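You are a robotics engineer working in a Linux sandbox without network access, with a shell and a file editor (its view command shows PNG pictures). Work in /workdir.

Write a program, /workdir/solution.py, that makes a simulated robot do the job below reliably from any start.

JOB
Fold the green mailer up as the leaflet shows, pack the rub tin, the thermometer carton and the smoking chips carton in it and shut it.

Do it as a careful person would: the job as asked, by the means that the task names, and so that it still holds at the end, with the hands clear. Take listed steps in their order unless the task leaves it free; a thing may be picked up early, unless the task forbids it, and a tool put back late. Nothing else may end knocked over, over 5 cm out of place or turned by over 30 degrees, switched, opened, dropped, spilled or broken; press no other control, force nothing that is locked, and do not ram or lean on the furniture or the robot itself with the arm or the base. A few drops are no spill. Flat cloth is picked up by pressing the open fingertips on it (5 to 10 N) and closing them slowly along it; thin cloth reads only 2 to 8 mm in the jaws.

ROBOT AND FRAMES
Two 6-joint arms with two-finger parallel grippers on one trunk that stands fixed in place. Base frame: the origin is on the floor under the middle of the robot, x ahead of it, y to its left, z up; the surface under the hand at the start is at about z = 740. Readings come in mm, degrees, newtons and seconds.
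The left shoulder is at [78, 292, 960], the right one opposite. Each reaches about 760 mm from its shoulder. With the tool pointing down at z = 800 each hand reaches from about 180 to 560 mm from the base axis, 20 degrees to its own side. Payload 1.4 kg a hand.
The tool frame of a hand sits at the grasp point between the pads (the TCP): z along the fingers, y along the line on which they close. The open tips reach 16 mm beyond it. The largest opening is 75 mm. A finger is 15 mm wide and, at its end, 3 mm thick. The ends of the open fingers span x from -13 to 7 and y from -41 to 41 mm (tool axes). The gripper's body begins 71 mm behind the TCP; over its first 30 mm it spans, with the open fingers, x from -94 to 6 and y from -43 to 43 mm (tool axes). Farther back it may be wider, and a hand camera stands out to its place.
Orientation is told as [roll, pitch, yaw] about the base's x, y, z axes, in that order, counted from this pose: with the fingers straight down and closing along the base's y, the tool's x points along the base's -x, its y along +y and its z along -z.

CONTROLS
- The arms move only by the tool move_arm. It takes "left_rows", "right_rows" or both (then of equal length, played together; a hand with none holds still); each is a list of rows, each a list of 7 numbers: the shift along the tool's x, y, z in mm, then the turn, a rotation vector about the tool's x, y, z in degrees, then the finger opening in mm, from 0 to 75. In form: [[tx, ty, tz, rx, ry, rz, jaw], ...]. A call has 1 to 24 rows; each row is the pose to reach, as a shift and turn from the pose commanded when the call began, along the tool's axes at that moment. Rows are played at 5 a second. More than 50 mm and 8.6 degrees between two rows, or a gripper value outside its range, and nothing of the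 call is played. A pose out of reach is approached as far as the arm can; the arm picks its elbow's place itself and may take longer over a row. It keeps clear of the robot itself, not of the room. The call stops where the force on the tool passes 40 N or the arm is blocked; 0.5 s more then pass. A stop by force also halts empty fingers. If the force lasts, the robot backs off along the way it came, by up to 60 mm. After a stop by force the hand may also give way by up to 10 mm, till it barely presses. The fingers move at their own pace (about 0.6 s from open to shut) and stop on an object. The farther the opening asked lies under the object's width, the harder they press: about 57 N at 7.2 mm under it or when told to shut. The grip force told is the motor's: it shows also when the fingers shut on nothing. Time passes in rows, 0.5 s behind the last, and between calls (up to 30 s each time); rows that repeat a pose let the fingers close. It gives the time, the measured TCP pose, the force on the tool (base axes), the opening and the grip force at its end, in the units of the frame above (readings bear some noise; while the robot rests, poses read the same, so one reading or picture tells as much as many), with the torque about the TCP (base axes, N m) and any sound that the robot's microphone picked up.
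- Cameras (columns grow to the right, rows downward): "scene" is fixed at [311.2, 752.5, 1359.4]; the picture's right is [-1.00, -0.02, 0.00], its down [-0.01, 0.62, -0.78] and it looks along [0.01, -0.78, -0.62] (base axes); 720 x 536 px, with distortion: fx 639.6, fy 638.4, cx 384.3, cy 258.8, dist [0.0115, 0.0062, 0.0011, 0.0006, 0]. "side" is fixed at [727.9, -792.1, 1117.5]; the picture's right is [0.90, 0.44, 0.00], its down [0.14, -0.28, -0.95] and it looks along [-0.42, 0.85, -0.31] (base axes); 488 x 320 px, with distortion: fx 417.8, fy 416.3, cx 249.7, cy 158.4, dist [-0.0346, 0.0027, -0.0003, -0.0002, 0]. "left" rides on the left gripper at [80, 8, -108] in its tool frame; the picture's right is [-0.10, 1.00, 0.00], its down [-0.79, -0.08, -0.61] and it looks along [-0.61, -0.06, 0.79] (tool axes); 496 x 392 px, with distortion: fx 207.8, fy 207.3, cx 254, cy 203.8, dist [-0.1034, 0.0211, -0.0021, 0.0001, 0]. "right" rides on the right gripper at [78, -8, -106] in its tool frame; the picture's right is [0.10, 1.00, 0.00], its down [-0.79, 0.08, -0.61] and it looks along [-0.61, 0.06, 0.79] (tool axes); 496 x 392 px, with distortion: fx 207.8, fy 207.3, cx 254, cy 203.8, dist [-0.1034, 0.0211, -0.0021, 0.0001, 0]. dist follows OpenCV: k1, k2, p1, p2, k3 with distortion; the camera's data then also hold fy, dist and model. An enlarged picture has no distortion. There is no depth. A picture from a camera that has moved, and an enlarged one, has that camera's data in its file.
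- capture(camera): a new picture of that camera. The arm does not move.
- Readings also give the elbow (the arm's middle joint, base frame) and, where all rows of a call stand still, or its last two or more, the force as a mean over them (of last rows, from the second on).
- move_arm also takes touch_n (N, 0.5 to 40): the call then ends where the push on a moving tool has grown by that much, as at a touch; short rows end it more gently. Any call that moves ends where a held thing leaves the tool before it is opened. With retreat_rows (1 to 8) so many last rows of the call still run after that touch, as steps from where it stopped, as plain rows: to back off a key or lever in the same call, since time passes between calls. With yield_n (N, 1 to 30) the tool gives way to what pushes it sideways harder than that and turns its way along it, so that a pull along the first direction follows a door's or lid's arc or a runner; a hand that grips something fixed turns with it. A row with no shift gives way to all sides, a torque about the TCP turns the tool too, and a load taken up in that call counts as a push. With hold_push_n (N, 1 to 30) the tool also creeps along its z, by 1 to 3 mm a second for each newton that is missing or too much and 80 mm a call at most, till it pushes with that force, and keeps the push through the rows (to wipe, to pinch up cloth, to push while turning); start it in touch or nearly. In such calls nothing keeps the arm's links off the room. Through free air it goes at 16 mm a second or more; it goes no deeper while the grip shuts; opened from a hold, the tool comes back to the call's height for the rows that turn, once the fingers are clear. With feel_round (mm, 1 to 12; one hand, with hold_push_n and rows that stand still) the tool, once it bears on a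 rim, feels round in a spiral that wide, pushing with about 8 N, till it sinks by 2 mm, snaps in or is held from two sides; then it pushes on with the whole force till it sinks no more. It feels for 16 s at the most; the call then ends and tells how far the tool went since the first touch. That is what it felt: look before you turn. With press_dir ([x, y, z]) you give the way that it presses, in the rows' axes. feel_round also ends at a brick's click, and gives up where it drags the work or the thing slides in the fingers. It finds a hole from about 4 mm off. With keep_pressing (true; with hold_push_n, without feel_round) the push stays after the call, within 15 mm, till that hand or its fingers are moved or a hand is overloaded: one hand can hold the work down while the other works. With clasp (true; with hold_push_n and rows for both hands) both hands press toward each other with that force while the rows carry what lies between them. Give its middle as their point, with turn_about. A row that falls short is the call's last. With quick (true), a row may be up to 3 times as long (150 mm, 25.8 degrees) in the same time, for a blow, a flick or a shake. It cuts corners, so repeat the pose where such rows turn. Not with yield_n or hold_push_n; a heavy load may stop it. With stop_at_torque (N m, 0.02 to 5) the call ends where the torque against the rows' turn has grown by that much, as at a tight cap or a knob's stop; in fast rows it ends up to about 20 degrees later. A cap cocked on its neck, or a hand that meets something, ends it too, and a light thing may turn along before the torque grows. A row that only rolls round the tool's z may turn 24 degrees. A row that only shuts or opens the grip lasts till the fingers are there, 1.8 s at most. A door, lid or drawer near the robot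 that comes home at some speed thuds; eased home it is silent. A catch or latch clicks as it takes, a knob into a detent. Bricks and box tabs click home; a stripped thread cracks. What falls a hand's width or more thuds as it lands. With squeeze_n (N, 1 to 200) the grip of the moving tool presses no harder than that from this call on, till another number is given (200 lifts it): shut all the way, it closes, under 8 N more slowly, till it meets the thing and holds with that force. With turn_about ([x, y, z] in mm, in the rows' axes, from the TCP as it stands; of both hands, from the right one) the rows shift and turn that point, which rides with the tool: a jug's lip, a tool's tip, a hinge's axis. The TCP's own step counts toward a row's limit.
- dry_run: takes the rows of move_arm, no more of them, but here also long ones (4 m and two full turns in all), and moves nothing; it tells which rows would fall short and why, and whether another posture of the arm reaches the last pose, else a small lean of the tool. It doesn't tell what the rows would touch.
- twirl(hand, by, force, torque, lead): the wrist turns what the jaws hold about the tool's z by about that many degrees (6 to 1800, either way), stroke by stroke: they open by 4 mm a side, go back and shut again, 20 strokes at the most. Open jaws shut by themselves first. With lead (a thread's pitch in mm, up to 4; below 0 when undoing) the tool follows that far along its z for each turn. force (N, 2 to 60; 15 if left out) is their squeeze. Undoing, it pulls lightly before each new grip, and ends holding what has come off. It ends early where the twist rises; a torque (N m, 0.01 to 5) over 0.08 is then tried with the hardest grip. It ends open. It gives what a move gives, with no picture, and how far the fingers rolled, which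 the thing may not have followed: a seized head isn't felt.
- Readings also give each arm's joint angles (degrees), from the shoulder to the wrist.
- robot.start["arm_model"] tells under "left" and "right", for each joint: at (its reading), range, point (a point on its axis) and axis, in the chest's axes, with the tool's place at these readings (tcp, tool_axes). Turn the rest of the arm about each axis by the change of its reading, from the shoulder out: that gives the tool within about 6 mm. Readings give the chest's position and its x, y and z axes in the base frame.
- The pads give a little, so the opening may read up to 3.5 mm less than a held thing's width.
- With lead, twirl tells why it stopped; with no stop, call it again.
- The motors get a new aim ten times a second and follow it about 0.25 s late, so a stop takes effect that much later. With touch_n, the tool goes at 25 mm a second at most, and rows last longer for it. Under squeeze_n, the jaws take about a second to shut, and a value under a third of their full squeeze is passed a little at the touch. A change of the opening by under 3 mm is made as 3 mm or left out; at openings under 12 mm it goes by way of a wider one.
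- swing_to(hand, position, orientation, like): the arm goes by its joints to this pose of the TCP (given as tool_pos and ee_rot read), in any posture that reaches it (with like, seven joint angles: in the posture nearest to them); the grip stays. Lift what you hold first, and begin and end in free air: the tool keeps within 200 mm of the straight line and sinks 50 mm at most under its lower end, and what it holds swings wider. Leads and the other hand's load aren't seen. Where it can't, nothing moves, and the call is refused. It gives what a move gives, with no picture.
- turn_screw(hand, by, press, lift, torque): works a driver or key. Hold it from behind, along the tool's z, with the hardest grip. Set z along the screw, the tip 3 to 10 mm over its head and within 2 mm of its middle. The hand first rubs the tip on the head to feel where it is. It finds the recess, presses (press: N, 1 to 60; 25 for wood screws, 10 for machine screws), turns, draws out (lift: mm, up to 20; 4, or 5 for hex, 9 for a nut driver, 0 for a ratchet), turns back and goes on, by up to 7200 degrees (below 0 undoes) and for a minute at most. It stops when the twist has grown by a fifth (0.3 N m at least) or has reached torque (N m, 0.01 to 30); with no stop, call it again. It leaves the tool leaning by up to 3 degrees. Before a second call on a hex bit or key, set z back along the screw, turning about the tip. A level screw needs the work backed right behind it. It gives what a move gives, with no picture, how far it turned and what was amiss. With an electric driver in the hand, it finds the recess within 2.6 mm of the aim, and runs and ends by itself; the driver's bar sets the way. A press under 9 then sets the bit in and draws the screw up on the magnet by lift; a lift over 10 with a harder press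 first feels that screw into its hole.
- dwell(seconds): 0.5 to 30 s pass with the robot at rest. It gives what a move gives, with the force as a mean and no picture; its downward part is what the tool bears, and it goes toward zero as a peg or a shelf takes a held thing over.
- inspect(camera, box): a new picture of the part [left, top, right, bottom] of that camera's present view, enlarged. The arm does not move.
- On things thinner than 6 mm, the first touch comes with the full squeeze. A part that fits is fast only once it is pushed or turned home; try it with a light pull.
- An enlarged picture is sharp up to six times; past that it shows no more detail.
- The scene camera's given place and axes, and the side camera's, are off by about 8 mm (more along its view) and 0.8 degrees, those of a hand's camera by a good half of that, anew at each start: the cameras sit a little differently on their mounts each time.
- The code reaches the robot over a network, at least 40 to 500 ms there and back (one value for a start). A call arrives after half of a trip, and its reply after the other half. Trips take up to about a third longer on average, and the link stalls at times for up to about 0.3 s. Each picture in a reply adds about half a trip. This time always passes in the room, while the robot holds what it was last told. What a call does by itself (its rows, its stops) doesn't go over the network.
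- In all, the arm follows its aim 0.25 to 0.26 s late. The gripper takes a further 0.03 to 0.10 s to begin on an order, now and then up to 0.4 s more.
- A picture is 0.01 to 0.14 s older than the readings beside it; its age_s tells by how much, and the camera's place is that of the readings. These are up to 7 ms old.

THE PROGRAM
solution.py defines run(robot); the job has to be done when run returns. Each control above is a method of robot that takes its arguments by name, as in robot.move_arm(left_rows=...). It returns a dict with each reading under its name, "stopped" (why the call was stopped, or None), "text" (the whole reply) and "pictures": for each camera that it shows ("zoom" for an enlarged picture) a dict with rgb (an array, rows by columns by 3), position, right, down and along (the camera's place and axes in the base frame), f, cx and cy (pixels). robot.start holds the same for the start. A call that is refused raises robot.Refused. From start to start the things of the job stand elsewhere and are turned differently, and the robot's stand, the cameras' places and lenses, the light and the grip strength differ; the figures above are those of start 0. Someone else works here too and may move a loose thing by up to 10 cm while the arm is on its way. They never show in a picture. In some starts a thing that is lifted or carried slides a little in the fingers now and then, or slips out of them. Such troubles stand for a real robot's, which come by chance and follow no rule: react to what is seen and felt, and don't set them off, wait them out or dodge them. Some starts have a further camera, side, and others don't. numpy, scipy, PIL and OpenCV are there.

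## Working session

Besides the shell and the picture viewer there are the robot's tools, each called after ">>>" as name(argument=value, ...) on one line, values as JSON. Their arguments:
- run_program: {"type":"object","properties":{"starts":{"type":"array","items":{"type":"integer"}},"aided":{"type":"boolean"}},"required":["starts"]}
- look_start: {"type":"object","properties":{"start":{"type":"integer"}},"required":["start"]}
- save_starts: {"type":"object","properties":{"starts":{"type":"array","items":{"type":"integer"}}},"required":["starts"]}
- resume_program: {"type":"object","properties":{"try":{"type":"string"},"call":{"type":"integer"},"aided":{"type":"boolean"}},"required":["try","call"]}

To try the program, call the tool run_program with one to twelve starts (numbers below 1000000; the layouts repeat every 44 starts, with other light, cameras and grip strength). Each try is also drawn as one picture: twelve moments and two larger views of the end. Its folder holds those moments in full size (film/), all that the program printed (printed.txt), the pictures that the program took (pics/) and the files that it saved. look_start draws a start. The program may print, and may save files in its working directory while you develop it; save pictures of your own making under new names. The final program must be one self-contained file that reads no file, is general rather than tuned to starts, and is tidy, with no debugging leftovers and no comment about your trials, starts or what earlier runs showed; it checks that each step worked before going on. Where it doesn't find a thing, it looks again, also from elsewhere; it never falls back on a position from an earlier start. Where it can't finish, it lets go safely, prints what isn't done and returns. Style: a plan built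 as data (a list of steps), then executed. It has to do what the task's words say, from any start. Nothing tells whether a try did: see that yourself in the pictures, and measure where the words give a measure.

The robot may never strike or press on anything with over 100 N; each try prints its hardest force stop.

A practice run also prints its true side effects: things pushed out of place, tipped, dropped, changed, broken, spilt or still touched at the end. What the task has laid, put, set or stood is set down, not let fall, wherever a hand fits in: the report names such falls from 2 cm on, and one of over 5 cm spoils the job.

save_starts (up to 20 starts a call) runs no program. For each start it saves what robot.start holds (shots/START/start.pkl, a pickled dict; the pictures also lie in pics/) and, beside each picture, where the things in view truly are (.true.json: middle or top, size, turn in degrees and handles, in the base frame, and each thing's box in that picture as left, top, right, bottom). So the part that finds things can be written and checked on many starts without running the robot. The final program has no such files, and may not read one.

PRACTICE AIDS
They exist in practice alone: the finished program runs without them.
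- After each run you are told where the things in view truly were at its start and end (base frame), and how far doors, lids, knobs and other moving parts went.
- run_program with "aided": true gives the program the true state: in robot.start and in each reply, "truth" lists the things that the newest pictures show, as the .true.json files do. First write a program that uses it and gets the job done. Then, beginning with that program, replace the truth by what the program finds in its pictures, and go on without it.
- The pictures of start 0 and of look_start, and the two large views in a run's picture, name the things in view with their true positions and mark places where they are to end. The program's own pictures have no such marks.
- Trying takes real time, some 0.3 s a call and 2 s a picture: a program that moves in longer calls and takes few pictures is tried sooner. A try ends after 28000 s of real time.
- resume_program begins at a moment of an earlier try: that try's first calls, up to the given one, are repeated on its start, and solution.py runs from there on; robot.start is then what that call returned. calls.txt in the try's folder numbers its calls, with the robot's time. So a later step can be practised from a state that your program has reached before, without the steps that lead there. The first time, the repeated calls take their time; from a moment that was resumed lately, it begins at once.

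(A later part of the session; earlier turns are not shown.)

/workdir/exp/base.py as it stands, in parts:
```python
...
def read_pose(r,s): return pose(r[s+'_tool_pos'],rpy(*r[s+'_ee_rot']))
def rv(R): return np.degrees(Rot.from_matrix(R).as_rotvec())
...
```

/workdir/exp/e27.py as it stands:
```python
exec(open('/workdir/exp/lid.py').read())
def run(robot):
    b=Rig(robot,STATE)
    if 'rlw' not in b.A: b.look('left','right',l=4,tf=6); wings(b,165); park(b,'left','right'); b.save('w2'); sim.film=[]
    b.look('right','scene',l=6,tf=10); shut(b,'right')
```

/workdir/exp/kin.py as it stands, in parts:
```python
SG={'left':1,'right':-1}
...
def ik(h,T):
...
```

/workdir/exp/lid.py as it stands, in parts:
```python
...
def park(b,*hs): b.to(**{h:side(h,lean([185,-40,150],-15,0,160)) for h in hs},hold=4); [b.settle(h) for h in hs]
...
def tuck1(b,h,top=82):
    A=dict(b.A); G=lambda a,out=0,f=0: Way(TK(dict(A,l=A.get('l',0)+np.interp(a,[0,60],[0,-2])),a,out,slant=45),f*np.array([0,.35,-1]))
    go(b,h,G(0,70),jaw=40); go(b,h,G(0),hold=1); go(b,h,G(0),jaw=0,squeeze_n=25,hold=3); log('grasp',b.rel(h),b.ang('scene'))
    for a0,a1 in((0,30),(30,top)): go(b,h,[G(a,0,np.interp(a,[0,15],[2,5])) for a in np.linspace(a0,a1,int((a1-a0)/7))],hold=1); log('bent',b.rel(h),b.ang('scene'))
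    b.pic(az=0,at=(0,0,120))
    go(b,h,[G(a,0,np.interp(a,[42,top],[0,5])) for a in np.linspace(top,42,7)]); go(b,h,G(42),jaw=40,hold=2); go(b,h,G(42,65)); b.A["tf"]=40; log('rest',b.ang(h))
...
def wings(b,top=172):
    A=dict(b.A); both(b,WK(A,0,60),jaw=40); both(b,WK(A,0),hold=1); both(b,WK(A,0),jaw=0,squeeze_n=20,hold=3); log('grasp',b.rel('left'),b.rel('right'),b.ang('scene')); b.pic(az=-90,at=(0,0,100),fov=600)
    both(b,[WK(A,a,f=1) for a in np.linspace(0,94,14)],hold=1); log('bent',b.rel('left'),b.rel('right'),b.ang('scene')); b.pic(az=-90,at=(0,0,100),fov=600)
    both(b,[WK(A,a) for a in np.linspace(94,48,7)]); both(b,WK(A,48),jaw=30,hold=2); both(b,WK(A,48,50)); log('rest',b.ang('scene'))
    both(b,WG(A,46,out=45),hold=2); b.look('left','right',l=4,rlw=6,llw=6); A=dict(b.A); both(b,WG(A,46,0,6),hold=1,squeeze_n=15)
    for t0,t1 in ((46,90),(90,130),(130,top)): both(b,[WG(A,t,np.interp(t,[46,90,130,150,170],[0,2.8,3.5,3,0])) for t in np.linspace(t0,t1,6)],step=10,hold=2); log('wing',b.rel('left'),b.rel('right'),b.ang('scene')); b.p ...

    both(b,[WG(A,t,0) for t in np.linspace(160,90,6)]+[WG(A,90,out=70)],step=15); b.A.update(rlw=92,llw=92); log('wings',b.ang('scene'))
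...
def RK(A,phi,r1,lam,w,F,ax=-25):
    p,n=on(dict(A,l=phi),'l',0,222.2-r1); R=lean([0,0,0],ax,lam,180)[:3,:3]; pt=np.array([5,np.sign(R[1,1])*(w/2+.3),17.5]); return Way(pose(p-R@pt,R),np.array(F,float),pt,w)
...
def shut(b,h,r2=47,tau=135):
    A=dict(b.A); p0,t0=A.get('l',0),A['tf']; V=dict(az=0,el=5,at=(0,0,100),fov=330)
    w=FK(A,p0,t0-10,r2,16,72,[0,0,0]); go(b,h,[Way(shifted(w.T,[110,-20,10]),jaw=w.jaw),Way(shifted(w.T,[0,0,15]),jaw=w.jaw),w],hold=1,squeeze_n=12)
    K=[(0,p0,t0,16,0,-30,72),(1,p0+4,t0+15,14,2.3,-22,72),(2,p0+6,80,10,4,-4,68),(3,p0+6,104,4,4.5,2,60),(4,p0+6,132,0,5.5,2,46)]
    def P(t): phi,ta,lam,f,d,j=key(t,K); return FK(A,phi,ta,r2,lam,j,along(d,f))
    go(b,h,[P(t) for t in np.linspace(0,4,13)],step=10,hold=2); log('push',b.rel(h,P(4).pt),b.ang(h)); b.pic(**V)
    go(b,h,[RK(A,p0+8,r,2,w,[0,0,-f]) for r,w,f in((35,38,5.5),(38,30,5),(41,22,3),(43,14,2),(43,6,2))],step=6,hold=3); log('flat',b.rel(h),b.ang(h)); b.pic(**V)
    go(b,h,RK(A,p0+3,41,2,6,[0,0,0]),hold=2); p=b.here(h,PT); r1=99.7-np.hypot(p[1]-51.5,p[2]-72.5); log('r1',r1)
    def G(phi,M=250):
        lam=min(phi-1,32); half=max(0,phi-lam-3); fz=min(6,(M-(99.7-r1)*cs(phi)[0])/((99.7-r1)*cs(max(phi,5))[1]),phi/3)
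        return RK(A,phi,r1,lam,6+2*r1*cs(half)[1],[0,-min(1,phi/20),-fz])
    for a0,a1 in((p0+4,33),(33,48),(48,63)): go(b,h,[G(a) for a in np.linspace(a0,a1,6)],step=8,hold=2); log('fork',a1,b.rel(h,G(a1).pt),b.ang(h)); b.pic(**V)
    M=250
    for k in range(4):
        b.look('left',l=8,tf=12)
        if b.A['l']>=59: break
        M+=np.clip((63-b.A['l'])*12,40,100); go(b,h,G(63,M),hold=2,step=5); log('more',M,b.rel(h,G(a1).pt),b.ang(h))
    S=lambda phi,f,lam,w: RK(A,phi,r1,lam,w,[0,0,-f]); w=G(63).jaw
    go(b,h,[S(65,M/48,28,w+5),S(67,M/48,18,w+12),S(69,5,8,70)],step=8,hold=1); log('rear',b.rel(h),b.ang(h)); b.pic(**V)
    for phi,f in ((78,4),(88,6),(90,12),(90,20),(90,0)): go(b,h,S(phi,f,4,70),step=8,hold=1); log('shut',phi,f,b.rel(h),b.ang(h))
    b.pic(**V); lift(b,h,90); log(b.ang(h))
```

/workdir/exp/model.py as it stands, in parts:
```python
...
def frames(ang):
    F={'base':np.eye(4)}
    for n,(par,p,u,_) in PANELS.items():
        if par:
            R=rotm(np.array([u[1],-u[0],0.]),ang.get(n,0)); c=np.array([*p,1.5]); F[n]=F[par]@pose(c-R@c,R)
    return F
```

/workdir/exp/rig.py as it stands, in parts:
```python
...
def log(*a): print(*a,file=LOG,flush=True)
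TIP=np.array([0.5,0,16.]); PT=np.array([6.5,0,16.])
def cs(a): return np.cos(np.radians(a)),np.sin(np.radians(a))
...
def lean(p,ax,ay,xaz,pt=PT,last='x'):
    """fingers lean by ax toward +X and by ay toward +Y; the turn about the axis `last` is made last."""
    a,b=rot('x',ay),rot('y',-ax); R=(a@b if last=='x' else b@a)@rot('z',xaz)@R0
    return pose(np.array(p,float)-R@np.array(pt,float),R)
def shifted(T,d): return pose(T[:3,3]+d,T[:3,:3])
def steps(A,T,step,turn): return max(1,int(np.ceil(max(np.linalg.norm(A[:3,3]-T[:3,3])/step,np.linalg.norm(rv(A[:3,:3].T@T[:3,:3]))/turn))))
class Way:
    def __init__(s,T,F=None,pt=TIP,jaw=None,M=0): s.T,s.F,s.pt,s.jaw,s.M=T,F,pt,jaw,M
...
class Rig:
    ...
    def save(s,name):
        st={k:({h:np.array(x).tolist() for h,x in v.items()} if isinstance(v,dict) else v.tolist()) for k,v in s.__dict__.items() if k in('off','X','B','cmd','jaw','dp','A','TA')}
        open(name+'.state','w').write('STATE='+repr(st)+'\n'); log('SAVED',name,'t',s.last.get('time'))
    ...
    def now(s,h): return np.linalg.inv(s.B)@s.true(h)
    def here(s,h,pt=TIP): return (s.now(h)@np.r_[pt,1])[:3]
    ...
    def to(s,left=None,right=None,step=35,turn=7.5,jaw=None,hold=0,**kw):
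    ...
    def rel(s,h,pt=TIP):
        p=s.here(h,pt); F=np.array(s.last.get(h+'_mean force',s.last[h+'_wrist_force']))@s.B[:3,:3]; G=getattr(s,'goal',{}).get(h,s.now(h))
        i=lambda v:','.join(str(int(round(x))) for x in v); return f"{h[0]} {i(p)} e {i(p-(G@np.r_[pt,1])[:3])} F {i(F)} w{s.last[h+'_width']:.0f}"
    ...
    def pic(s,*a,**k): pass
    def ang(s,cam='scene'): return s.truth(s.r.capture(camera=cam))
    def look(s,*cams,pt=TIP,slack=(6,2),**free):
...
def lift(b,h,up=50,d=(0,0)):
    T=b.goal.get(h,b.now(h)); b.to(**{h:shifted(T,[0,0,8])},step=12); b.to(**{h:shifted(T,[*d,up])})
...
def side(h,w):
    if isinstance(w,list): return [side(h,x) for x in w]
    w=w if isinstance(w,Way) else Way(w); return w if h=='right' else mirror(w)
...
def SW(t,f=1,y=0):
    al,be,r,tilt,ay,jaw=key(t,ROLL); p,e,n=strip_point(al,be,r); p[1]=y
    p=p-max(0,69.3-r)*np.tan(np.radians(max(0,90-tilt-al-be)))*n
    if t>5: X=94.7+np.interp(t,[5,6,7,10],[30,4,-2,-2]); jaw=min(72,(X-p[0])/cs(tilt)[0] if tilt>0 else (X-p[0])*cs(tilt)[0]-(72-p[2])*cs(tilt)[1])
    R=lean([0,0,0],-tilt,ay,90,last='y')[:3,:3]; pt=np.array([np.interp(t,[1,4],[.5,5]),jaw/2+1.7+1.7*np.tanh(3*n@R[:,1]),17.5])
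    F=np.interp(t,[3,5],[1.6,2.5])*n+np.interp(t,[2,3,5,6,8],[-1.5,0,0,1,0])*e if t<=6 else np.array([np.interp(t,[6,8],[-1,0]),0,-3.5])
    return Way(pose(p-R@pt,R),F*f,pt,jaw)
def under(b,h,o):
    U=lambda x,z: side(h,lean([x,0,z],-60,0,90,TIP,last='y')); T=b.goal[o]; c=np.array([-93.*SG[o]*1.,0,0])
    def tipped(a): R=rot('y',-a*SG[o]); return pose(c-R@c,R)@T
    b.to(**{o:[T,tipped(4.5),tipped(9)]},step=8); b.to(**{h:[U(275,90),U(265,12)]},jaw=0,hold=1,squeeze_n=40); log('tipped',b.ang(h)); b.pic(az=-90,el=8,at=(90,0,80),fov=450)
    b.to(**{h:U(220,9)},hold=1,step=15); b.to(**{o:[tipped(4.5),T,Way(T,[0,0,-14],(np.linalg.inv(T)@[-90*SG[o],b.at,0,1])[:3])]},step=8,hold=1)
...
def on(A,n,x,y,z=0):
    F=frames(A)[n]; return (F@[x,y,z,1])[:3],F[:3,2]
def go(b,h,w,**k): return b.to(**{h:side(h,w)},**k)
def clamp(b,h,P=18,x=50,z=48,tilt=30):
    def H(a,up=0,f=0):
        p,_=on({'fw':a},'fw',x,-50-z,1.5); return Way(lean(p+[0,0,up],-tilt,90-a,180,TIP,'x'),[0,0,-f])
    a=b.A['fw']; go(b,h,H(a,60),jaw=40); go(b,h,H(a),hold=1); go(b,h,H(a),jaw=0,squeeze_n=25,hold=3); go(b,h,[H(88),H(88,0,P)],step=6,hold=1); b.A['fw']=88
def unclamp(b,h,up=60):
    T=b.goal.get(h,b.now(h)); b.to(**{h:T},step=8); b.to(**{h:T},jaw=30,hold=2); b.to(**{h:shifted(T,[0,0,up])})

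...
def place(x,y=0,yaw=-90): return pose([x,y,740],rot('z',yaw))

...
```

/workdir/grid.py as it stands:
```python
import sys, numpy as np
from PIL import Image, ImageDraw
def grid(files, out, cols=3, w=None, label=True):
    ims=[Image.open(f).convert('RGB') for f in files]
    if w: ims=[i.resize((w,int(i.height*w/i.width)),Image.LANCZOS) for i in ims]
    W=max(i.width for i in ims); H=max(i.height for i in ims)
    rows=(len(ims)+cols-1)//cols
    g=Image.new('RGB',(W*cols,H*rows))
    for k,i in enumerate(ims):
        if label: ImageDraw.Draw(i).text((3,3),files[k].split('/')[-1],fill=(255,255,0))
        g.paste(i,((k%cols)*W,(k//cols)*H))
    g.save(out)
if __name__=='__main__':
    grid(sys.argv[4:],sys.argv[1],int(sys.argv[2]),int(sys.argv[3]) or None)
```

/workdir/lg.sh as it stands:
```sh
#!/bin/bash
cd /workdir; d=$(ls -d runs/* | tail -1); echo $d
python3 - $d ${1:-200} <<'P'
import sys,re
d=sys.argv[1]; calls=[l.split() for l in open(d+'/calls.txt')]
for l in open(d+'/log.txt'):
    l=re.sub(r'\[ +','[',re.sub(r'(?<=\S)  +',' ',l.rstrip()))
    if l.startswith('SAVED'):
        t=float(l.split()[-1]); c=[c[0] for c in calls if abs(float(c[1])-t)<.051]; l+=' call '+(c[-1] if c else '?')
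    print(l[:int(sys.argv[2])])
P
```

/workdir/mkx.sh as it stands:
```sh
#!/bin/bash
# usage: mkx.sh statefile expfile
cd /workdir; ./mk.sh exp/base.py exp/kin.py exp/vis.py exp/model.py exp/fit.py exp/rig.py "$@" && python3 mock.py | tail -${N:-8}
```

```bash
cd /workdir
cat > exp/e28.py <<'E'
def roll(b,h,o):
    b.look(o,fw=3,bw=3,l=3); clamp(b,o); log('clamp',b.rel(o),b.ang(o)); b.at=-50
    G=b.goal[o]; b.to(**{o:G},step=8); B0=b.B; b.B=place(430); b.to(**{o:G},step=10,hold=2); b.to(**{o:Way(G,[0,0,-14])},step=8,hold=1); b.look(h,'scene',slack=(10,4),fw=2,bw=2,liw=2,low=2)
    b.goal[o]=np.linalg.inv(b.B)@place(430)@G
    under(b,h,o); t0=.3
    for t in (4,7,10):
        ws=side(h,[SW(x) for x in np.arange(t,t0,-1/3)[::-1]]); b.to(**{h:ws},step=14,hold=1); t0=t; log(t,b.rel(h,ws[-1].pt),b.ang(h))
    T=ws[-1].T; b.to(**{h:T},jaw=0,hold=3,squeeze_n=8); log(b.rel(h),b.ang(h))
    b.to(**{h:Way(T,[0,0,-8])},step=5,hold=1); b.to(**{h:T},jaw=40,hold=2); lift(b,h,90,(0,-30)); park(b,h); log(b.ang(h)); b.A.update({h[0]+'ow':90,h[0]+'wt':82,h[0]+'iw':98})
    unclamp(b,o); park(b,o)
def run(robot):
    b=Rig(robot,STATE)
    if 'low' not in b.A:
        b.cmd={h:read_pose(b.last,h) for h in SG}; b.A.update(row=90,rwt=82,riw=98,fw=88,bw=88); unclamp(b,'left',80); park(b,'left'); roll(b,'left','right'); b.save('box')
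    if 'tf' not in b.A or b.A['tf']<20: b.look('left','scene',l=4,bw=2,tf=3); tuck1(b,'left'); park(b,'left'); b.save('t1')
    if 'rlw' not in b.A: b.look('left','right',l=4,tf=6); wings(b,165); park(b,'left','right'); b.save('w2')
    b.look('right','scene',l=6,tf=10,rlw=5,llw=5); shut(b,'right')
E
./mkx.sh runs/034_start16/sider.state exp/lid.py exp/e28.py
```

```text
JUMP right [ 474.1 -136.8  861.1] [  3.   43.9  87.   46.1  20.7 -79.9] [  3.4  35.4 103.3  19.7  22.9 -59.7]
JUMP left [471.2 172.5 871.6] [ -2.3  28.8 116.9   2.3  18.5 -50.4] [ -3.3  37.7 100.4  32.7  14.  -74.4]
JUMP left [481.6 176.  870. ] [ -3.3  37.7 100.4  32.7  14.  -74.4] [  -3.9   52.3   76.3   73.7   13.  -107. ]
JUMP right [ 472.9 -170.7  873.1] [ -2.1  29.  116.9   0.8  18.1 -48.5] [ -3.2  37.8 100.3  31.5  13.5 -72.7]
JUMP right [ 483.5 -174.4  871.2] [ -3.2  37.8 100.3  31.5  13.5 -72.7] [  -3.8   52.5   75.6   73.7   12.5 -106.2]
mock ok
```

```bash
cd /workdir && python3 - <<'E'
s=open('exp/rig.py').read()
s=s.replace("""np.linalg.norm(rv(A[:3,:3].T@T[:3,:3]))/turn))))
                out+=""","""np.linalg.norm(rv(A[:3,:3].T@T[:3,:3]))/turn,np.abs(ik(h,A)-ik(h,T)).max()/10))))
                out+=""")
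open('exp/rig.py','w').write(s)
E
./mkx.sh runs/034_start16/sider.state exp/lid.py exp/e28.py
```

```text
JUMP right [ 483.5 -174.4  871.2] [ -3.5  43.2  90.9  48.4  12.6 -86.2] [  -3.8   52.5   75.6   73.7   12.5 -106.2]
mock ok
```

>>> resume_program(try="034_start16", call=206, aided=true)

```text
start 16: the program ran to its end; ended at 482 s after 121 calls; force stops 0; side effects: gift mailer flap is still touched; picture: runs/041_start16/film.png
truly, at the start (base frame, mm): green mailer middle [384.0, 6.0, 741.0], turned -92.0 degrees; rub tin middle [377.0, 312.0, 748.0], turned 58.0 degrees; green mailer inside top [388.0, 6.0, 743.0], turned -92.0 degrees; thermometer carton middle [599.0, -280.0, 748.0], turned 98.0 degrees; smoking chips carton middle [612.0, 310.0, 748.0], turned -140.0 degrees; green mailer left wall top middle [391.0, 174.0, 741.0], turned to -0.0 degrees (shut 90.0, open 0.0); green mailer left outer wall middle [389.0, 135.0, 741.0], turned to -0.0 degrees (shut 90.0, open 0.0); green mailer left inner wall middle [393.0, 212.0, 741.0], turned to -0.0 degrees (shut 90.0, open 0.0); green mailer left front ear middle [303.0, 123.0, 741.0], turned to -0.0 degrees (shut 90.0, open 0.0); green mailer right front ear middle [294.0, -103.0, 741.0], turned to -0.0 degrees (shut 90.0, open 0.0); green mailer left back ear middle [474.0, 116.0, 741.0], turned to 0.0 degrees (shut 90.0, open 0.0); green mailer front wall middle [297.0, 10.0, 741.0], turned to 0.0 degrees (shut 90.0, open 0.0); green mailer right outer wall middle [379.0, -122.0, 741.0], turned to -0.0 degrees (shut 90.0, open 0.0); green mailer right wall top middle [377.0, -161.0, 741.0], turned to -0.0 degrees (shut 90.0, open 0.0); green mailer back wall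 middle [471.0, 3.0, 741.0], turned to -0.0 degrees (shut 90.0, open 0.0); green mailer right inner wall middle [376.0, -199.0, 741.0], turned to -0.0 degrees (shut 90.0, open 0.0)
truly, at the end (base frame, mm): green mailer middle [336.0, -31.0, 748.0], turned -85.0 degrees; rub tin middle [368.0, 296.0, 748.0], turned 52.0 degrees; green mailer inside top [340.0, -31.0, 749.0], turned -85.0 degrees; thermometer carton middle [599.0, -280.0, 748.0], turned 98.0 degrees; smoking chips carton middle [612.0, 310.0, 748.0], turned -140.0 degrees; green mailer tuck flap middle [355.0, -29.0, 903.0], turned to 97.4 degrees (shut 90.0, open 0.0); green mailer lid middle [391.0, -27.0, 861.0], turned to 14.3 degrees (shut 90.0, open 0.0); green mailer left lid wing middle [359.0, 56.0, 858.0], turned to 82.7 degrees (shut 90.0, open 0.0); green mailer right lid wing middle [372.0, -112.0, 858.0], turned to 85.7 degrees (shut 90.0, open 0.0); green mailer left wall top middle [338.0, 60.0, 819.0], turned to 81.0 degrees (shut 90.0, open 0.0); green mailer right wall top middle [353.0, -120.0, 819.0], turned to 81.8 degrees (shut 90.0, open 0.0); green mailer front wall middle [290.0, -35.0, 790.0], turned to 89.5 degrees (shut 90.0, open 0.0); green mailer back wall middle [392.0, -27.0, 777.0], turned to 89.6 degrees (shut 90.0, open 0.0); green mailer left inner wall middle [334.0, 56.0, 786.0], turned to 98.3 degrees (shut 90.0, open 0.0); green mailer right inner wall middle [348.0, -117.0, 785.0], turned to 97.5 degrees (shut 90.0, open 0.0); green mailer left outer wall middle [333.0, 63.0, 784.0], turned to 89.7 degrees (shut 90.0, open 0.0)
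truly, parts that move: green mailer left wall top turns from 90 (shut) to 0 (open) degrees: -0 at the start, -0 to 98.6 on the way, 81 at the end; green mailer left outer wall turns from 90 (shut) to 0 (open) degrees: -0 at the start, -0 to 90.3 on the way, 89.7 at the end; green mailer left inner wall turns from 90 (shut) to 0 (open) degrees: -0 at the start, -0 to 99.5 on the way, 98.3 at the end; green mailer left front ear turns from 90 (shut) to 0 (open) degrees: -0 at the start, -0 to 90 on the way, 89.5 at the end; green mailer right front ear turns from 90 (shut) to 0 (open) degrees: -0 at the start, -0 to 89.5 on the way, 89.5 at the end; green mailer left back ear turns from 90 (shut) to 0 (open) degrees: 0 at the start, 0 to 90 on the way, 89.5 at the end; green mailer front wall turns from 90 (shut) to 0 (open) degrees: 0 at the start, 0 to 89.5 on the way, 89.5 at the end; green mailer right outer wall turns from 90 (shut) to 0 (open) degrees: -0 at the start, -0 to 89.7 on the way, 89.7 at the end
```

```bash
cd /workdir && ./lg.sh 230 | sed 's/M\[/[/; s/ fw=89 bw=8[0-9]//; s/ \(row\|low\)=90//g; s/ [rl][fb]e=89//g; s/ [rl]wt=8[12]//g; s/ [rl]iw=9[78]//g'
```

```text
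runs/041_start16
  settle left [1.1 -0.6 -1.9] [-0.5 0.7 -0.2]
  look ('right',) 194 520 dB [7.3 3.1] 3.0 fw=88~3 bw=88~1 l=0~2 [-1.2 -0.6 0.2] | [407, 6, 741] y-86 t0 lfe=88 lbe=85
clamp r 54,-55,45 e 4,-2,-3 F 2,0,19 w3 [408, 6, 742] y-87 t0 rfe=90 fw=88 bw=88 lfe=88
  look ('left', 'scene') 425 811 dB [-3.8 0.6] 0.7 fw=88~2 bw=89~1 liw=0~2 low=-0~1 [0.3 -0. 0.7] [-0.4 0.1 2.8] | [420, 2, 742] y-89 t0 rfe=90 fw=89 rbe=90 bw=88 lfe=88
tipped [423, -2, 756] y-90 t9 rfe=90 fw=89 rbe=90 bw=88
4 l -86,-2,129 e 3,-2,2 F 0,4,-1 w40 [424, -3, 742] y-90 t0 liw=6 rfe=90 lwt=7 fw=89 rbe=90 low=86
7 l -43,-2,53 e 1,-2,-1 F -1,-2,2 w49 [424, -3, 742] y-90 t0 liw=24 lwt=99 low=89 rfe=90 fw=89 bw=88
   >> heard: click
STOP stopped in row 10 (left hand): the held thing left the tool; the commanded pose is now the measured one
10 l -81,-3,14 e 5,-3,-5 F 4,3,0 w13 [425, -3, 742] y-90 t0 lfe=90 liw=100 lbe=90 rfe=90 fw=89 bw=89
l -87,1,18 e 5,-2,-6 F -1,0,-3 w12 [425, -3, 742] y-90 t0 lfe=90 liw=99 lbe=90 rfe=90 fw=89 bw=89
  settle left [1.2 -1.1 -0.8] [-0.3 0.2 0.2]
[424, -3, 742] y-90 t0 rfe=90 fw=89 rbe=90 bw=89
  settle right [1.2 3.3 3.1] [-0.3 0.4 -0.2]
SAVED box t 374.1 call 246
  look ('left', 'scene') 428 787 dB [2.7 -2.3] -0.6 l=2~2 bw=88~1 tf=0~3 [-0.4 0.6 -0.8] [-0.5 -3.9 5. ] | [423, -1, 741] y-90 t0 rfe=90 lfe=90 rbe=90
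grasp l -47,53,212 e 1,0,0 F -1,-1,0 w2 [423, 0, 742] y-90 t0 rfe=90 rbe=90 lbe=90
bent l -50,35,204 e -2,-1,-3 F 1,0,6 w2 [435, 0, 741] y-89 t0 tf=18 l=8 rfe=90 rbe=90
bent l -50,19,181 e -2,2,2 F -1,-1,5 w2 [438, -1, 741] y-90 t0 tf=72 l=8 lfe=90 lbe=90 rfe=90
rest [434, -3, 741] y-90 t0 tf=36 rfe=90 rbe=90
  settle left [-1.8 -2.3 -0.6] [-0.3 -0.1 0.4]
SAVED t1 t 395.4 call 260
  look ('left', 'right') 498 951 dB [8.4 -2.2] -0.1 l=5~1 tf=40~6 [-1. 0.3 -0. ] [-0.5 0.1 0.7] | [434, -3, 741] y-90 t0 rfe=90 lfe=90 lbe=90
grasp l -124,51,126 e -2,1,0 F -1,1,0 w2 r 125,52,128 e 3,2,3 F 1,1,0 w2 [437, -4, 742] y-89 t0 rlw=2 lbe=90 lfe=90 l=3
bent l -81,10,123 e -1,0,0 F -3,-2,3 w2 r 81,13,127 e 2,3,3 F 2,-2,1 w2 [441, -5, 741] y-87 t0 llw=91 rlw=96 lfe=90 l=3 lbe=90
rest [441, -5, 741] y-88 t0 llw=46 rlw=49 lfe=90 lbe=90 tf=36
  look ('left', 'right') 771 1077 dB [4.4 -1.4] 0.5 l=3~0 rlw=0~6 llw=0~6 [-0.5 0.9 -4.3] [-0.3 -0.6 -4.1] | [441, -5, 741] y-88 t0 llw=46 rlw=49 lbe=90 lfe=90 tf=36
wing l -84,37,116 e 2,-2,-2 F -1,1,0 w57 r 85,41,117 e -1,2,-1 F 2,3,-1 w56 [439, -7, 742] y-87 t0 rlw=91 llw=88 lbe=90 l=2 lfe=90 tf=35
wing l -54,35,117 e 3,-2,-1 F -2,0,1 w38 r 56,39,117 e -2,1,-1 F 2,2,0 w39 [442, -7, 742] y-87 t0 rlw=130 llw=127 lbe=90 tf=35 lfe=90
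wing l -45,49,118 e -3,2,0 F -1,-1,1 w13 r 46,51,121 e 4,4,3 F 1,0,0 w13 [444, -11, 742] y-88 t1 rlw=168 llw=162 lbe=90 tf=35 bw=91
wings [450, -12, 741] y-87 t0 rlw=86 llw=83 lbe=90 lfe=90 tf=35
  settle left [0.9 0.2 -2.4] [-0.2 -0.3 0.1]
  settle right [-0.2 -2.3 -4.1] [0.5 -0.5 0.1]
SAVED w2 t 435.5 call 286
  look ('right', 'scene') 475 969 dB [9.2 -6. ] 0.9 l=5~1 tf=31~2 rlw=92~5 llw=89~4 [-1.1 1.2 0.8] [-7.8 -2.8 7. ] | [450, -12, 741] y-87 t0 rlw=86 llw=83 lfe=90 lbe=90 tf=35
push r 3,-3,121 e 3,-9,-14 F 1,-5,2 w45 [452, -12, 741] y-87 t0 tf=135 l=16 rlw=86 llw=83 bw=91 fw=90
flat r -2,35,122 e 2,-5,-10 F 1,-3,0 w10 [442, -13, 742] y-88 t0 tf=172 l=6 rlw=86 llw=83 bw=91 fw=90 lbe=90
r1 44.266620382649556
fork 33 r 2,23,110 e 2,-3,-11 F -2,4,5 w10 [448, -14, 741] y-88 t0 tf=172 l=33 rlw=88 llw=88 bw=91 fw=90 lbe=90
fork 48 r 2,20,108 e 2,6,-4 F -1,4,4 w26 [441, -14, 741] y-87 t0 tf=158 l=33 rlw=88 llw=88 bw=91 fw=90
fork 63 r 1,13,102 e 1,8,2 F 0,3,5 w48 [431, -14, 741] y-87 t0 l=33 tf=136 bw=91 rlw=88 llw=88 fw=90
  look ('left',) 199 483 dB [-12. -5.2] 1.2 l=31~1 tf=31~12 [2.1 0.9 2.9] | [431, -14, 741] y-87 t0 l=33 tf=136 bw=91 rlw=88 llw=88 fw=90
more 350.0 r -1,10,97 e -1,4,-3 F -2,3,5 w48 [411, -17, 741] y-87 t0 l=32 tf=135 bw=91 rlw=88 llw=88 fw=90
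  look ('left',) 202 438 dB [-17.2 -2.4] -1.3 l=41~2 tf=31~12 [3. 0.3 1.9] | [411, -17, 741] y-87 t0 l=32 tf=135 bw=91 rlw=88 llw=88 fw=90
more 450.0 r -1,10,97 e -1,4,-4 F -2,4,5 w48 [394, -19, 741] y-88 t0 l=32 tf=135 bw=91 rlw=88 llw=88 fw=90
  look ('left',) 201 475 dB [-14.6 -2.6] -0.1 l=50~3 tf=31~12 [2.5 0.4 1.4] | [394, -19, 741] y-88 t0 l=32 tf=135 bw=91 rlw=88 llw=88 fw=90
more 550.0 r -1,10,97 e -1,4,-3 F -2,4,5 w48 [379, -21, 741] y-88 t0 l=31 tf=135 bw=91 rlw=88 llw=88 fw=90
  look ('left',) 191 466 dB [-12.5 -0.2] 0.8 l=49~8 tf=31~12 [2.2 0.1 0.2] | [379, -21, 741] y-88 t0 l=31 tf=135 bw=91 rlw=88 llw=88 fw=90
more 650.0 r 0,8,96 e 0,3,-4 F -1,4,5 w48 [366, -23, 741] y-87 t0 l=31 tf=135 bw=91 rlw=88 llw=88 fw=90
rear r -2,-23,96 e 2,9,3 F 1,-2,6 w69 [359, -25, 742] y-84 t0 l=13 tf=110 bw=91 rlw=86 llw=83 fw=90
shut 78 4 r -3,-19,98 e 0,17,10 F 1,-3,7 w69 [359, -25, 744] y-84 t3 l=13 tf=110 bw=91 llw=83 rlw=86 fw=90
shut 88 6 r -5,-13,96 e -2,25,17 F 1,1,13 w69 [360, -25, 750] y-84 t10 l=22 tf=109 bw=91 llw=86 fw=90 rlw=86
shut 90 12 r -5,-7,91 e -2,30,15 F 0,1,15 w69 [361, -25, 756] y-84 t17 l=31 tf=109 fw=90 bw=91 llw=88 rlw=88
shut 90 20 r -4,-1,83 e -1,36,7 F 0,5,18 w70 [363, -25, 764] y-84 t26 l=43 tf=109 fw=90 bw=90 llw=88 rlw=88
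shut 90 0 r -7,-7,94 e -4,30,17 F 4,-2,5 w69 [358, -26, 756] y-83 t16 l=31 tf=108 bw=90 fw=90 llw=88 rlw=88
[336, -31, 748] y-85 t8 tf=97 l=14 llw=83 rlw=86 fw=90 bw=90
```

View /workdir/runs/041_start16/film.png

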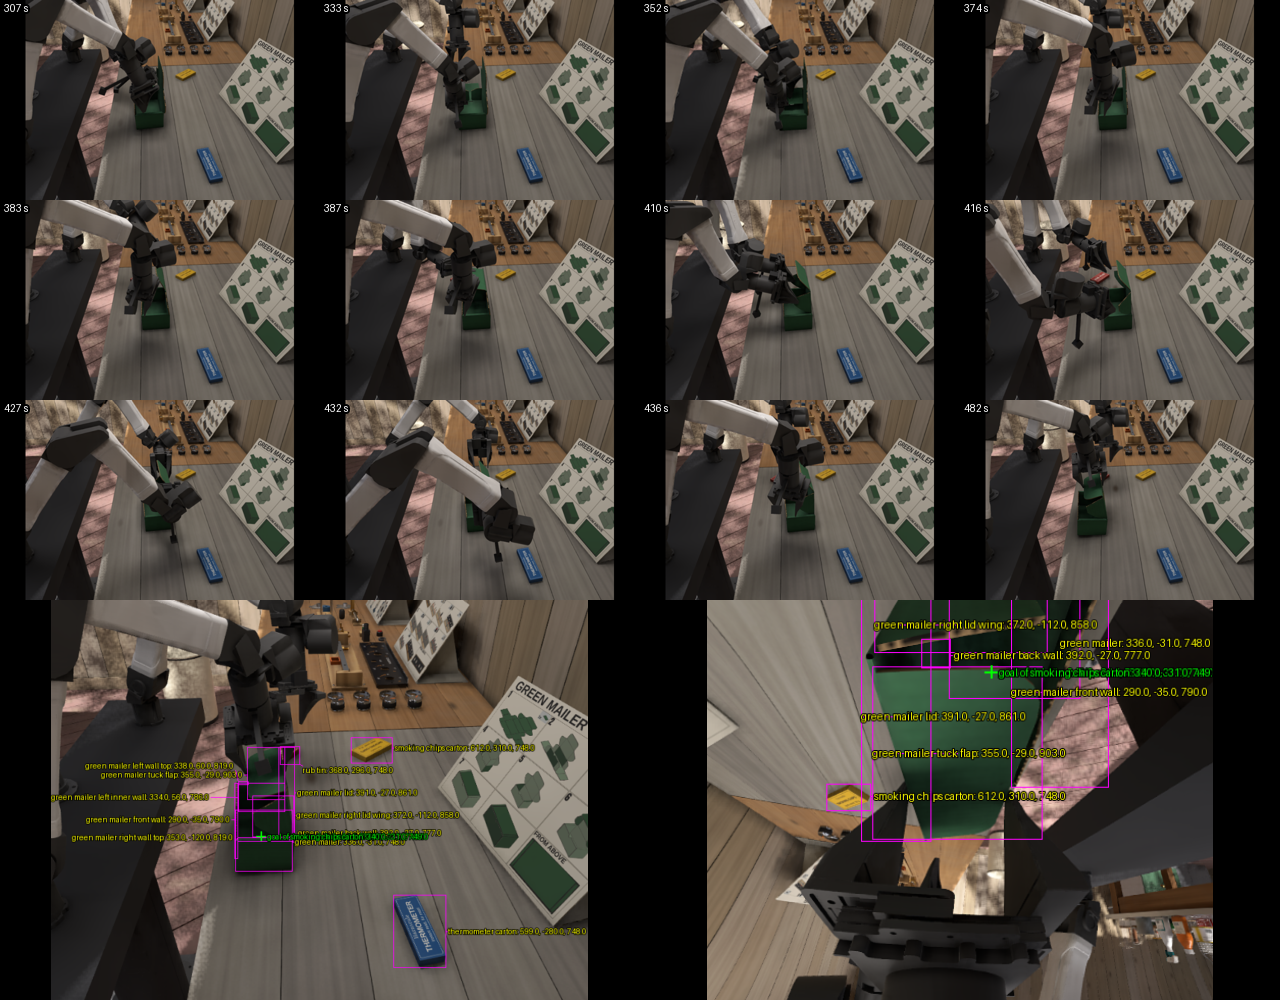

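```bash
cd /workdir
python3 - <<'E'
s=open('exp/lid.py').read()
a=s.index("    go(b,h,RK(A,p0+3,41"); 
s=s[:a].replace('ax=-25','ax=-35')+'''    b.A.update(l=5,tf=172); go(b,h,RK(A,p0+3,41,2,6,[0,0,0]),hold=2); p=b.here(h,PT); r1=99.7-np.hypot(p[1]-51.5,p[2]-72.5); log('r1',r1); o='left'
    G=lambda phi,f=4,r=r1,w=6: RK(A,phi,r,phi,w,[0,0,-min(f,phi/5)])
    for a0,a1 in((p0+4,33),(33,58)): go(b,h,[G(a) for a in np.linspace(a0,a1,6)],step=8,hold=2); log('turn',a1,b.rel(h,G(a1).pt),b.ang(h)); b.pic(**V)
    b.A['l']=58; b.look(o,'scene',l=6,slack=(10,3)); A=dict(b.A); phi=A['l']; T=b.now(h)
    def S(phi,f,up=0): p,n=on(dict(A,l=phi),'l',-48,222.2-30); return Way(lean(p+[0,0,up+2.5],25,10,0,TIP+[0,0,1.5]),[0,0,-f])
    b.to(left=[S(phi,0,45),S(phi,0,6)],jaw=0,hold=1); b.to(left=S(60,3.5),step=4,hold=2); log('second',b.rel(o),b.ang(o)); b.pic(**V)
    def O(a): w=G(phi,0,r1*cs(a)[0],6+r1*cs(a)[1]); return shifted(w.T,frames(A)['l'][:3,2]*-2),w.jaw
    b.to(right=[Way(O(a)[0],jaw=O(a)[1]) for a in (5,15,30,45,60,75,90)],step=10,hold=1); log('let go',b.rel(o),b.ang(o)); b.pic(**V)
    b.to(right=shifted(O(90)[0],[60,-30,50])); park(b,h); b.save('in')
    for phi,f in ((75,3.5),(86,4),(90,7),(90,12),(90,20),(90,0)): b.to(left=S(phi,f),step=6,hold=1); log('shut',phi,f,b.rel(o),b.ang(o))
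    b.pic(**V); lift(b,o,90); park(b,o); log(b.ang(o))
'''
open('exp/lid.py','w').write(s)
E
python3 loc.py w2 exp/e27.py | cut -c1-200
```

```text
push r 1,2,136 e 1,-8,-2 F 1,-4,6 w46 fw=89 bw=90 l=11 tf=129 rfe=90 rbe=90 rlw=89 row=90 rwt=90 riw=90 lfe=90 lbe=90 llw=89 low=90 lwt=90 liw=90 x=426 y=5 yaw=-90 {Rtip+|tf:6}
flat r -2,42,138 e 1,-1,5 F 2,-3,4 w7 l=2 tf=174 x=424 {Rtip+|tf:6 Rtip-|l:10 Rmid-|l:4}
r1 36.02450925030993 {Rtip-|l:5 Rtip+|tf:6}
turn 33 r 2,14,124 e 2,-6,-3 F 1,-1,7 w7 l=31 {Rtip-|l:6 Rtip+|tf:6 Rmid-|l:4}
turn 58 r 1,-3,104 e 1,-4,-4 F 1,-2,6 w7 l=57 x=428 {Rtip-|l:8 Rtip+|tf:5 Rmid-|l:2}
second l -51,-12,110 e -2,-5,-3 F 0,0,4 w0 l=62 {Rtip-|l:11 Rtip+|tf:7 Ltip-|l:3 Rmid+|tf:3 Rmid+|l:2}
let go l -50,-9,111 e -2,-3,-3 F 0,0,3 w-0 tf=108 x=433 yaw=-87 {Ltip-|l:8 Rtip-|l:12 Rtip+|tf:6 Rmid+|tf:3 Rmid+|l:.7 fw|tf:1}
  settle right [0.1 -0.1 -0.1] [0.2 0. -0.2] {fw|tf:.5 Ltip-|l:3}
SAVED in 29 x=429 y=8
shut 75 3.5 l -52,-20,93 e -3,-6,-4 F 0,0,4 w0 l=76 tf=101 {fw|tf:1 Ltip-|l:4}
shut 86 4 l -52,-25,78 e -3,-8,-6 F 0,0,4 w0 l=88 tf=96 x=425 {fw|tf:.9 Ltip-|l:3}
shut 90 7 l -53,-27,73 e -5,-10,-6 F 0,0,8 w-0 l=91 x=423 {Ltip-|l:9}
shut 90 12 l -54,-26,71 e -5,-9,-8 F 0,0,12 w-0 x=425 {Ltip-|l:14}
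shut 90 20 l -55,-23,68 e -6,-6,-11 F 0,1,18 w-0 x=430 yaw=-89 {Ltip-|l:22 riw|rlw:.2}
shut 90 0 l -52,-20,80 e -3,-2,1 F -1,-1,2 w0 l=87 x=425 yaw=-91 {Ltip-|l:20 riw|rlw:.2 liw|llw:.2 rub|tf:.7}
  settle left [0.4 0.2 -0.1] [-0.1 0. 0.1] {Ltip-|l:3 fw|tf:1}
l=60 tf=108 x=421
real 16 sim 45
```

```bash
cd /workdir && cat > exp/e29.py <<'E'
def run(robot):
    b=Rig(robot,STATE); b.A.update(rlw=86,llw=84); b.look('right','left',l=4,tf=6,rlw=5,llw=5); shut(b,'right')
E
./mkx.sh runs/041_start16/w2.state exp/lid.py exp/e29.py
cat > lgb.sh <<'E'
#!/bin/bash
# last log without the hinges of the finished tray
cd /workdir; ./lg.sh 400 | sed -E 's/M\[/[/; s/ (fw|bw|row|low|[rl][fb]e)=(8[89]|9[01])//g; s/ [rl]wt=8[0-3]//g; s/ [rl]iw=(9[6-9]|100)//g' | grep -v settle | cut -c1-${1:-190}
E
chmod +x lgb.sh
```

```text
mock ok
```

>>> resume_program(try="041_start16", call=286, aided=true)

```text
start 16: the program ran to its end; ended at 486 s after 37 calls; force stops 0; side effects: none; picture: runs/042_start16/film.png
truly, at the start (base frame, mm): green mailer middle [384.0, 6.0, 741.0], turned -92.0 degrees; rub tin middle [377.0, 312.0, 748.0], turned 58.0 degrees; green mailer inside top [388.0, 6.0, 743.0], turned -92.0 degrees; thermometer carton middle [599.0, -280.0, 748.0], turned 98.0 degrees; smoking chips carton middle [612.0, 310.0, 748.0], turned -140.0 degrees; green mailer left wall top middle [391.0, 174.0, 741.0], turned to -0.0 degrees (shut 90.0, open 0.0); green mailer left outer wall middle [389.0, 135.0, 741.0], turned to -0.0 degrees (shut 90.0, open 0.0); green mailer left inner wall middle [393.0, 212.0, 741.0], turned to -0.0 degrees (shut 90.0, open 0.0); green mailer left front ear middle [303.0, 123.0, 741.0], turned to -0.0 degrees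 (shut 90.0, open 0.0); green mailer right front ear middle [294.0, -103.0, 741.0], turned to -0.0 degrees (shut 90.0, open 0.0); green mailer left back ear middle [474.0, 116.0, 741.0], turned to 0.0 degrees (shut 90.0, open 0.0); green mailer front wall middle [297.0, 10.0, 741.0], turned to 0.0 degrees (shut 90.0, open 0.0); green mailer right outer wall middle [379.0, -122.0, 741.0], turned to -0.0 degrees (shut 90.0, open 0.0); green mailer right wall top middle [377.0, -161.0, 741.0], turned to -0.0 degrees (shut 90.0, open 0.0); green mailer back wall middle [471.0, 3.0, 741.0], turned to -0.0 degrees (shut 90.0, open 0.0); green mailer right inner wall middle [376.0, -199.0, 741.0], turned to -0.0 degrees (shut 90.0, open 0.0)
truly, at the end (base frame, mm): green mailer middle [452.0, 46.0, 741.0], turned -81.0 degrees; rub tin middle [368.0, 296.0, 748.0], turned 52.0 degrees; thermometer carton middle [599.0, -280.0, 748.0], turned 98.0 degrees; smoking chips carton middle [612.0, 310.0, 748.0], turned -140.0 degrees; green mailer left wall top middle [437.0, 135.0, 813.0], turned to 81.0 degrees (shut 90.0, open 0.0); green mailer left lid wing middle [433.0, 127.0, 808.0], turned to 88.8 degrees (shut 90.0, open 0.0); green mailer left outer wall middle [437.0, 139.0, 777.0], turned to 89.7 degrees (shut 90.0, open 0.0); green mailer left front ear middle [409.0, 131.0, 776.0], turned to 89.5 degrees (shut 90.0, open 0.0); green mailer left inner wall middle [438.0, 132.0, 779.0], turned to 98.3 degrees (shut 90.0, open 0.0); green mailer right wall top middle [466.0, -43.0, 813.0], turned to 81.9 degrees (shut 90.0, open 0.0); green mailer left back ear middle [465.0, 140.0, 775.0], turned to 89.5 degrees (shut 90.0, open 0.0); green mailer right lid wing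 middle [460.0, -36.0, 808.0], turned to 88.8 degrees (shut 90.0, open 0.0); green mailer right outer wall middle [467.0, -46.0, 777.0], turned to 89.7 degrees (shut 90.0, open 0.0); green mailer right inner wall middle [466.0, -39.0, 779.0], turned to 97.5 degrees (shut 90.0, open 0.0); green mailer lid middle [456.0, 47.0, 832.0], turned to 65.5 degrees (shut 90.0, open 0.0); green mailer tuck flap middle [407.0, 39.0, 820.0], turned to 106.5 degrees (shut 90.0, open 0.0)
truly, parts that move: green mailer left wall top turns from 90 (shut) to 0 (open) degrees: -0 at the start, -0 to 98.6 on the way, 81 at the end; green mailer left outer wall turns from 90 (shut) to 0 (open) degrees: -0 at the start, -0 to 90.3 on the way, 89.7 at the end; green mailer left inner wall turns from 90 (shut) to 0 (open) degrees: -0 at the start, -0 to 99.5 on the way, 98.3 at the end; green mailer left front ear turns from 90 (shut) to 0 (open) degrees: -0 at the start, -0 to 90 on the way, 89.5 at the end; green mailer right front ear turns from 90 (shut) to 0 (open) degrees: -0 at the start, -0 to 89.5 on the way, 89.5 at the end; green mailer left back ear turns from 90 (shut) to 0 (open) degrees: 0 at the start, 0 to 90 on the way, 89.5 at the end; green mailer front wall turns from 90 (shut) to 0 (open) degrees: 0 at the start, 0 to 89.5 on the way, 89.4 at the end; green mailer right outer wall turns from 90 (shut) to 0 (open) degrees: -0 at the start, -0 to 89.7 on the way, 89.7 at the end
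```

```bash
cd /workdir && ./lgb.sh
```

```text
runs/042_start16
  look ('right', 'left') 500 878 dB [9.2 -7. ] 2.7 l=5~1 tf=40~5 rlw=87~4 llw=85~4 [-0.5 0.3 0.9] [-1.1 0.8 1.2] | [450, -12, 741] y-87 t0 rlw=86 llw=83
push r -1,13,130 e -1,6,-5 F 0,-1,5 w45 [474, 32, 741] y-90 t0 tf=126 rlw=86 l=18 llw=83
flat r -3,44,134 e 0,4,2 F 0,-2,2 w8 [452, 31, 741] y-88 t0 tf=172 l=7 rlw=86 llw=83
r1 40.51876236978744
turn 33 r -3,25,120 e -3,1,-4 F -1,4,4 w8 [452, 31, 741] y-88 t0 tf=172 l=32 rlw=88 llw=88
turn 58 r -1,4,102 e -1,-1,-4 F -1,1,4 w8 [448, 28, 741] y-87 t0 tf=172 l=58 rlw=89 llw=89
  look ('left', 'scene') 504 930 dB [1.7 35.4] -0.3 l=60~1 [-0.1 -1.9 1.8] [-0.9 -4.6 3.4] | [448, 28, 741] y-87 t0 tf=172 l=58 rlw=89 llw=89
second l -51,-9,111 e -2,-3,-3 F 0,1,3 w0 [448, 28, 741] y-87 t0 tf=172 l=61 rlw=89 llw=89
let go l -53,-7,111 e -5,-1,-3 F 0,-1,3 w0 [454, 47, 741] y-81 t0 tf=108 l=62 llw=89 rlw=89
SAVED in t 468.4 call 307
shut 75 3.5 l -53,-13,96 e -4,0,-2 F 1,0,2 w0 [454, 47, 741] y-81 t0 l=75 tf=103 llw=89 rlw=89
shut 86 4 l -52,-15,83 e -3,1,-2 F -1,-1,4 w0 [454, 47, 741] y-81 t0 l=87 tf=103 llw=89 rlw=89
shut 90 7 l -54,-17,76 e -5,0,-4 F 0,2,9 w0 [452, 48, 741] y-81 t0 l=92 tf=103 llw=89 rlw=89
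shut 90 12 l -54,-18,75 e -5,-2,-5 F -1,-1,12 w0 [452, 48, 741] y-81 t0 l=92 tf=103 llw=89 rlw=89
shut 90 20 l -57,-20,73 e -8,-3,-7 F 0,0,20 w0 [452, 48, 741] y-81 t0 l=92 tf=103 llw=89 rlw=89
shut 90 0 l -51,-16,78 e -2,0,-1 F -1,0,1 w0 [453, 47, 741] y-81 t0 l=90 tf=103 llw=89 rlw=89
[452, 46, 741] y-81 t0 llw=89 rlw=89 l=66 tf=106
```

```bash
cd /workdir
ls runs/042_start16/film runs/042_start16/pics; cat runs/042_start16/calls.txt | sed -n 284,295p; python3 grid.py v/a.png 4 320 $(ls runs/042_start16/film/* | head -12)
```

```text
runs/042_start16/film:
00_307s.png
01_326s.png
02_344s.png
03_363s.png
04_383s.png
05_404s.png
06_404s.png
07_427s.png
08_452s.png
09_455s.png
10_482s.png
11_486s.png

runs/042_start16/pics:
330_right.json
330_right.png
331_left.json
331_left.png
334_right.json
334_right.png
336_right.json
336_right.png
340_right.json
340_right.png
342_right.json
342_right.png
343_left.json
343_left.png
344_scene.json
344_scene.png
347_left.json
347_left.png
349_left.json
349_left.png
353_left.json
353_left.png
355_left.json
355_left.png
357_left.json
357_left.png
359_left.json
359_left.png
361_left.json
361_left.png
364_left.json
364_left.png
368_left.json
368_left.png
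284 432.2 s move_arm
285 432.3 s capture
286 435.5 s move_arm
287 435.6 s capture
288 435.8 s capture
289 439.2 s move_arm
290 444.0 s move_arm
291 444.1 s capture
292 447.6 s move_arm
293 447.7 s capture
294 448.9 s move_arm
295 452.1 s move_arm
```

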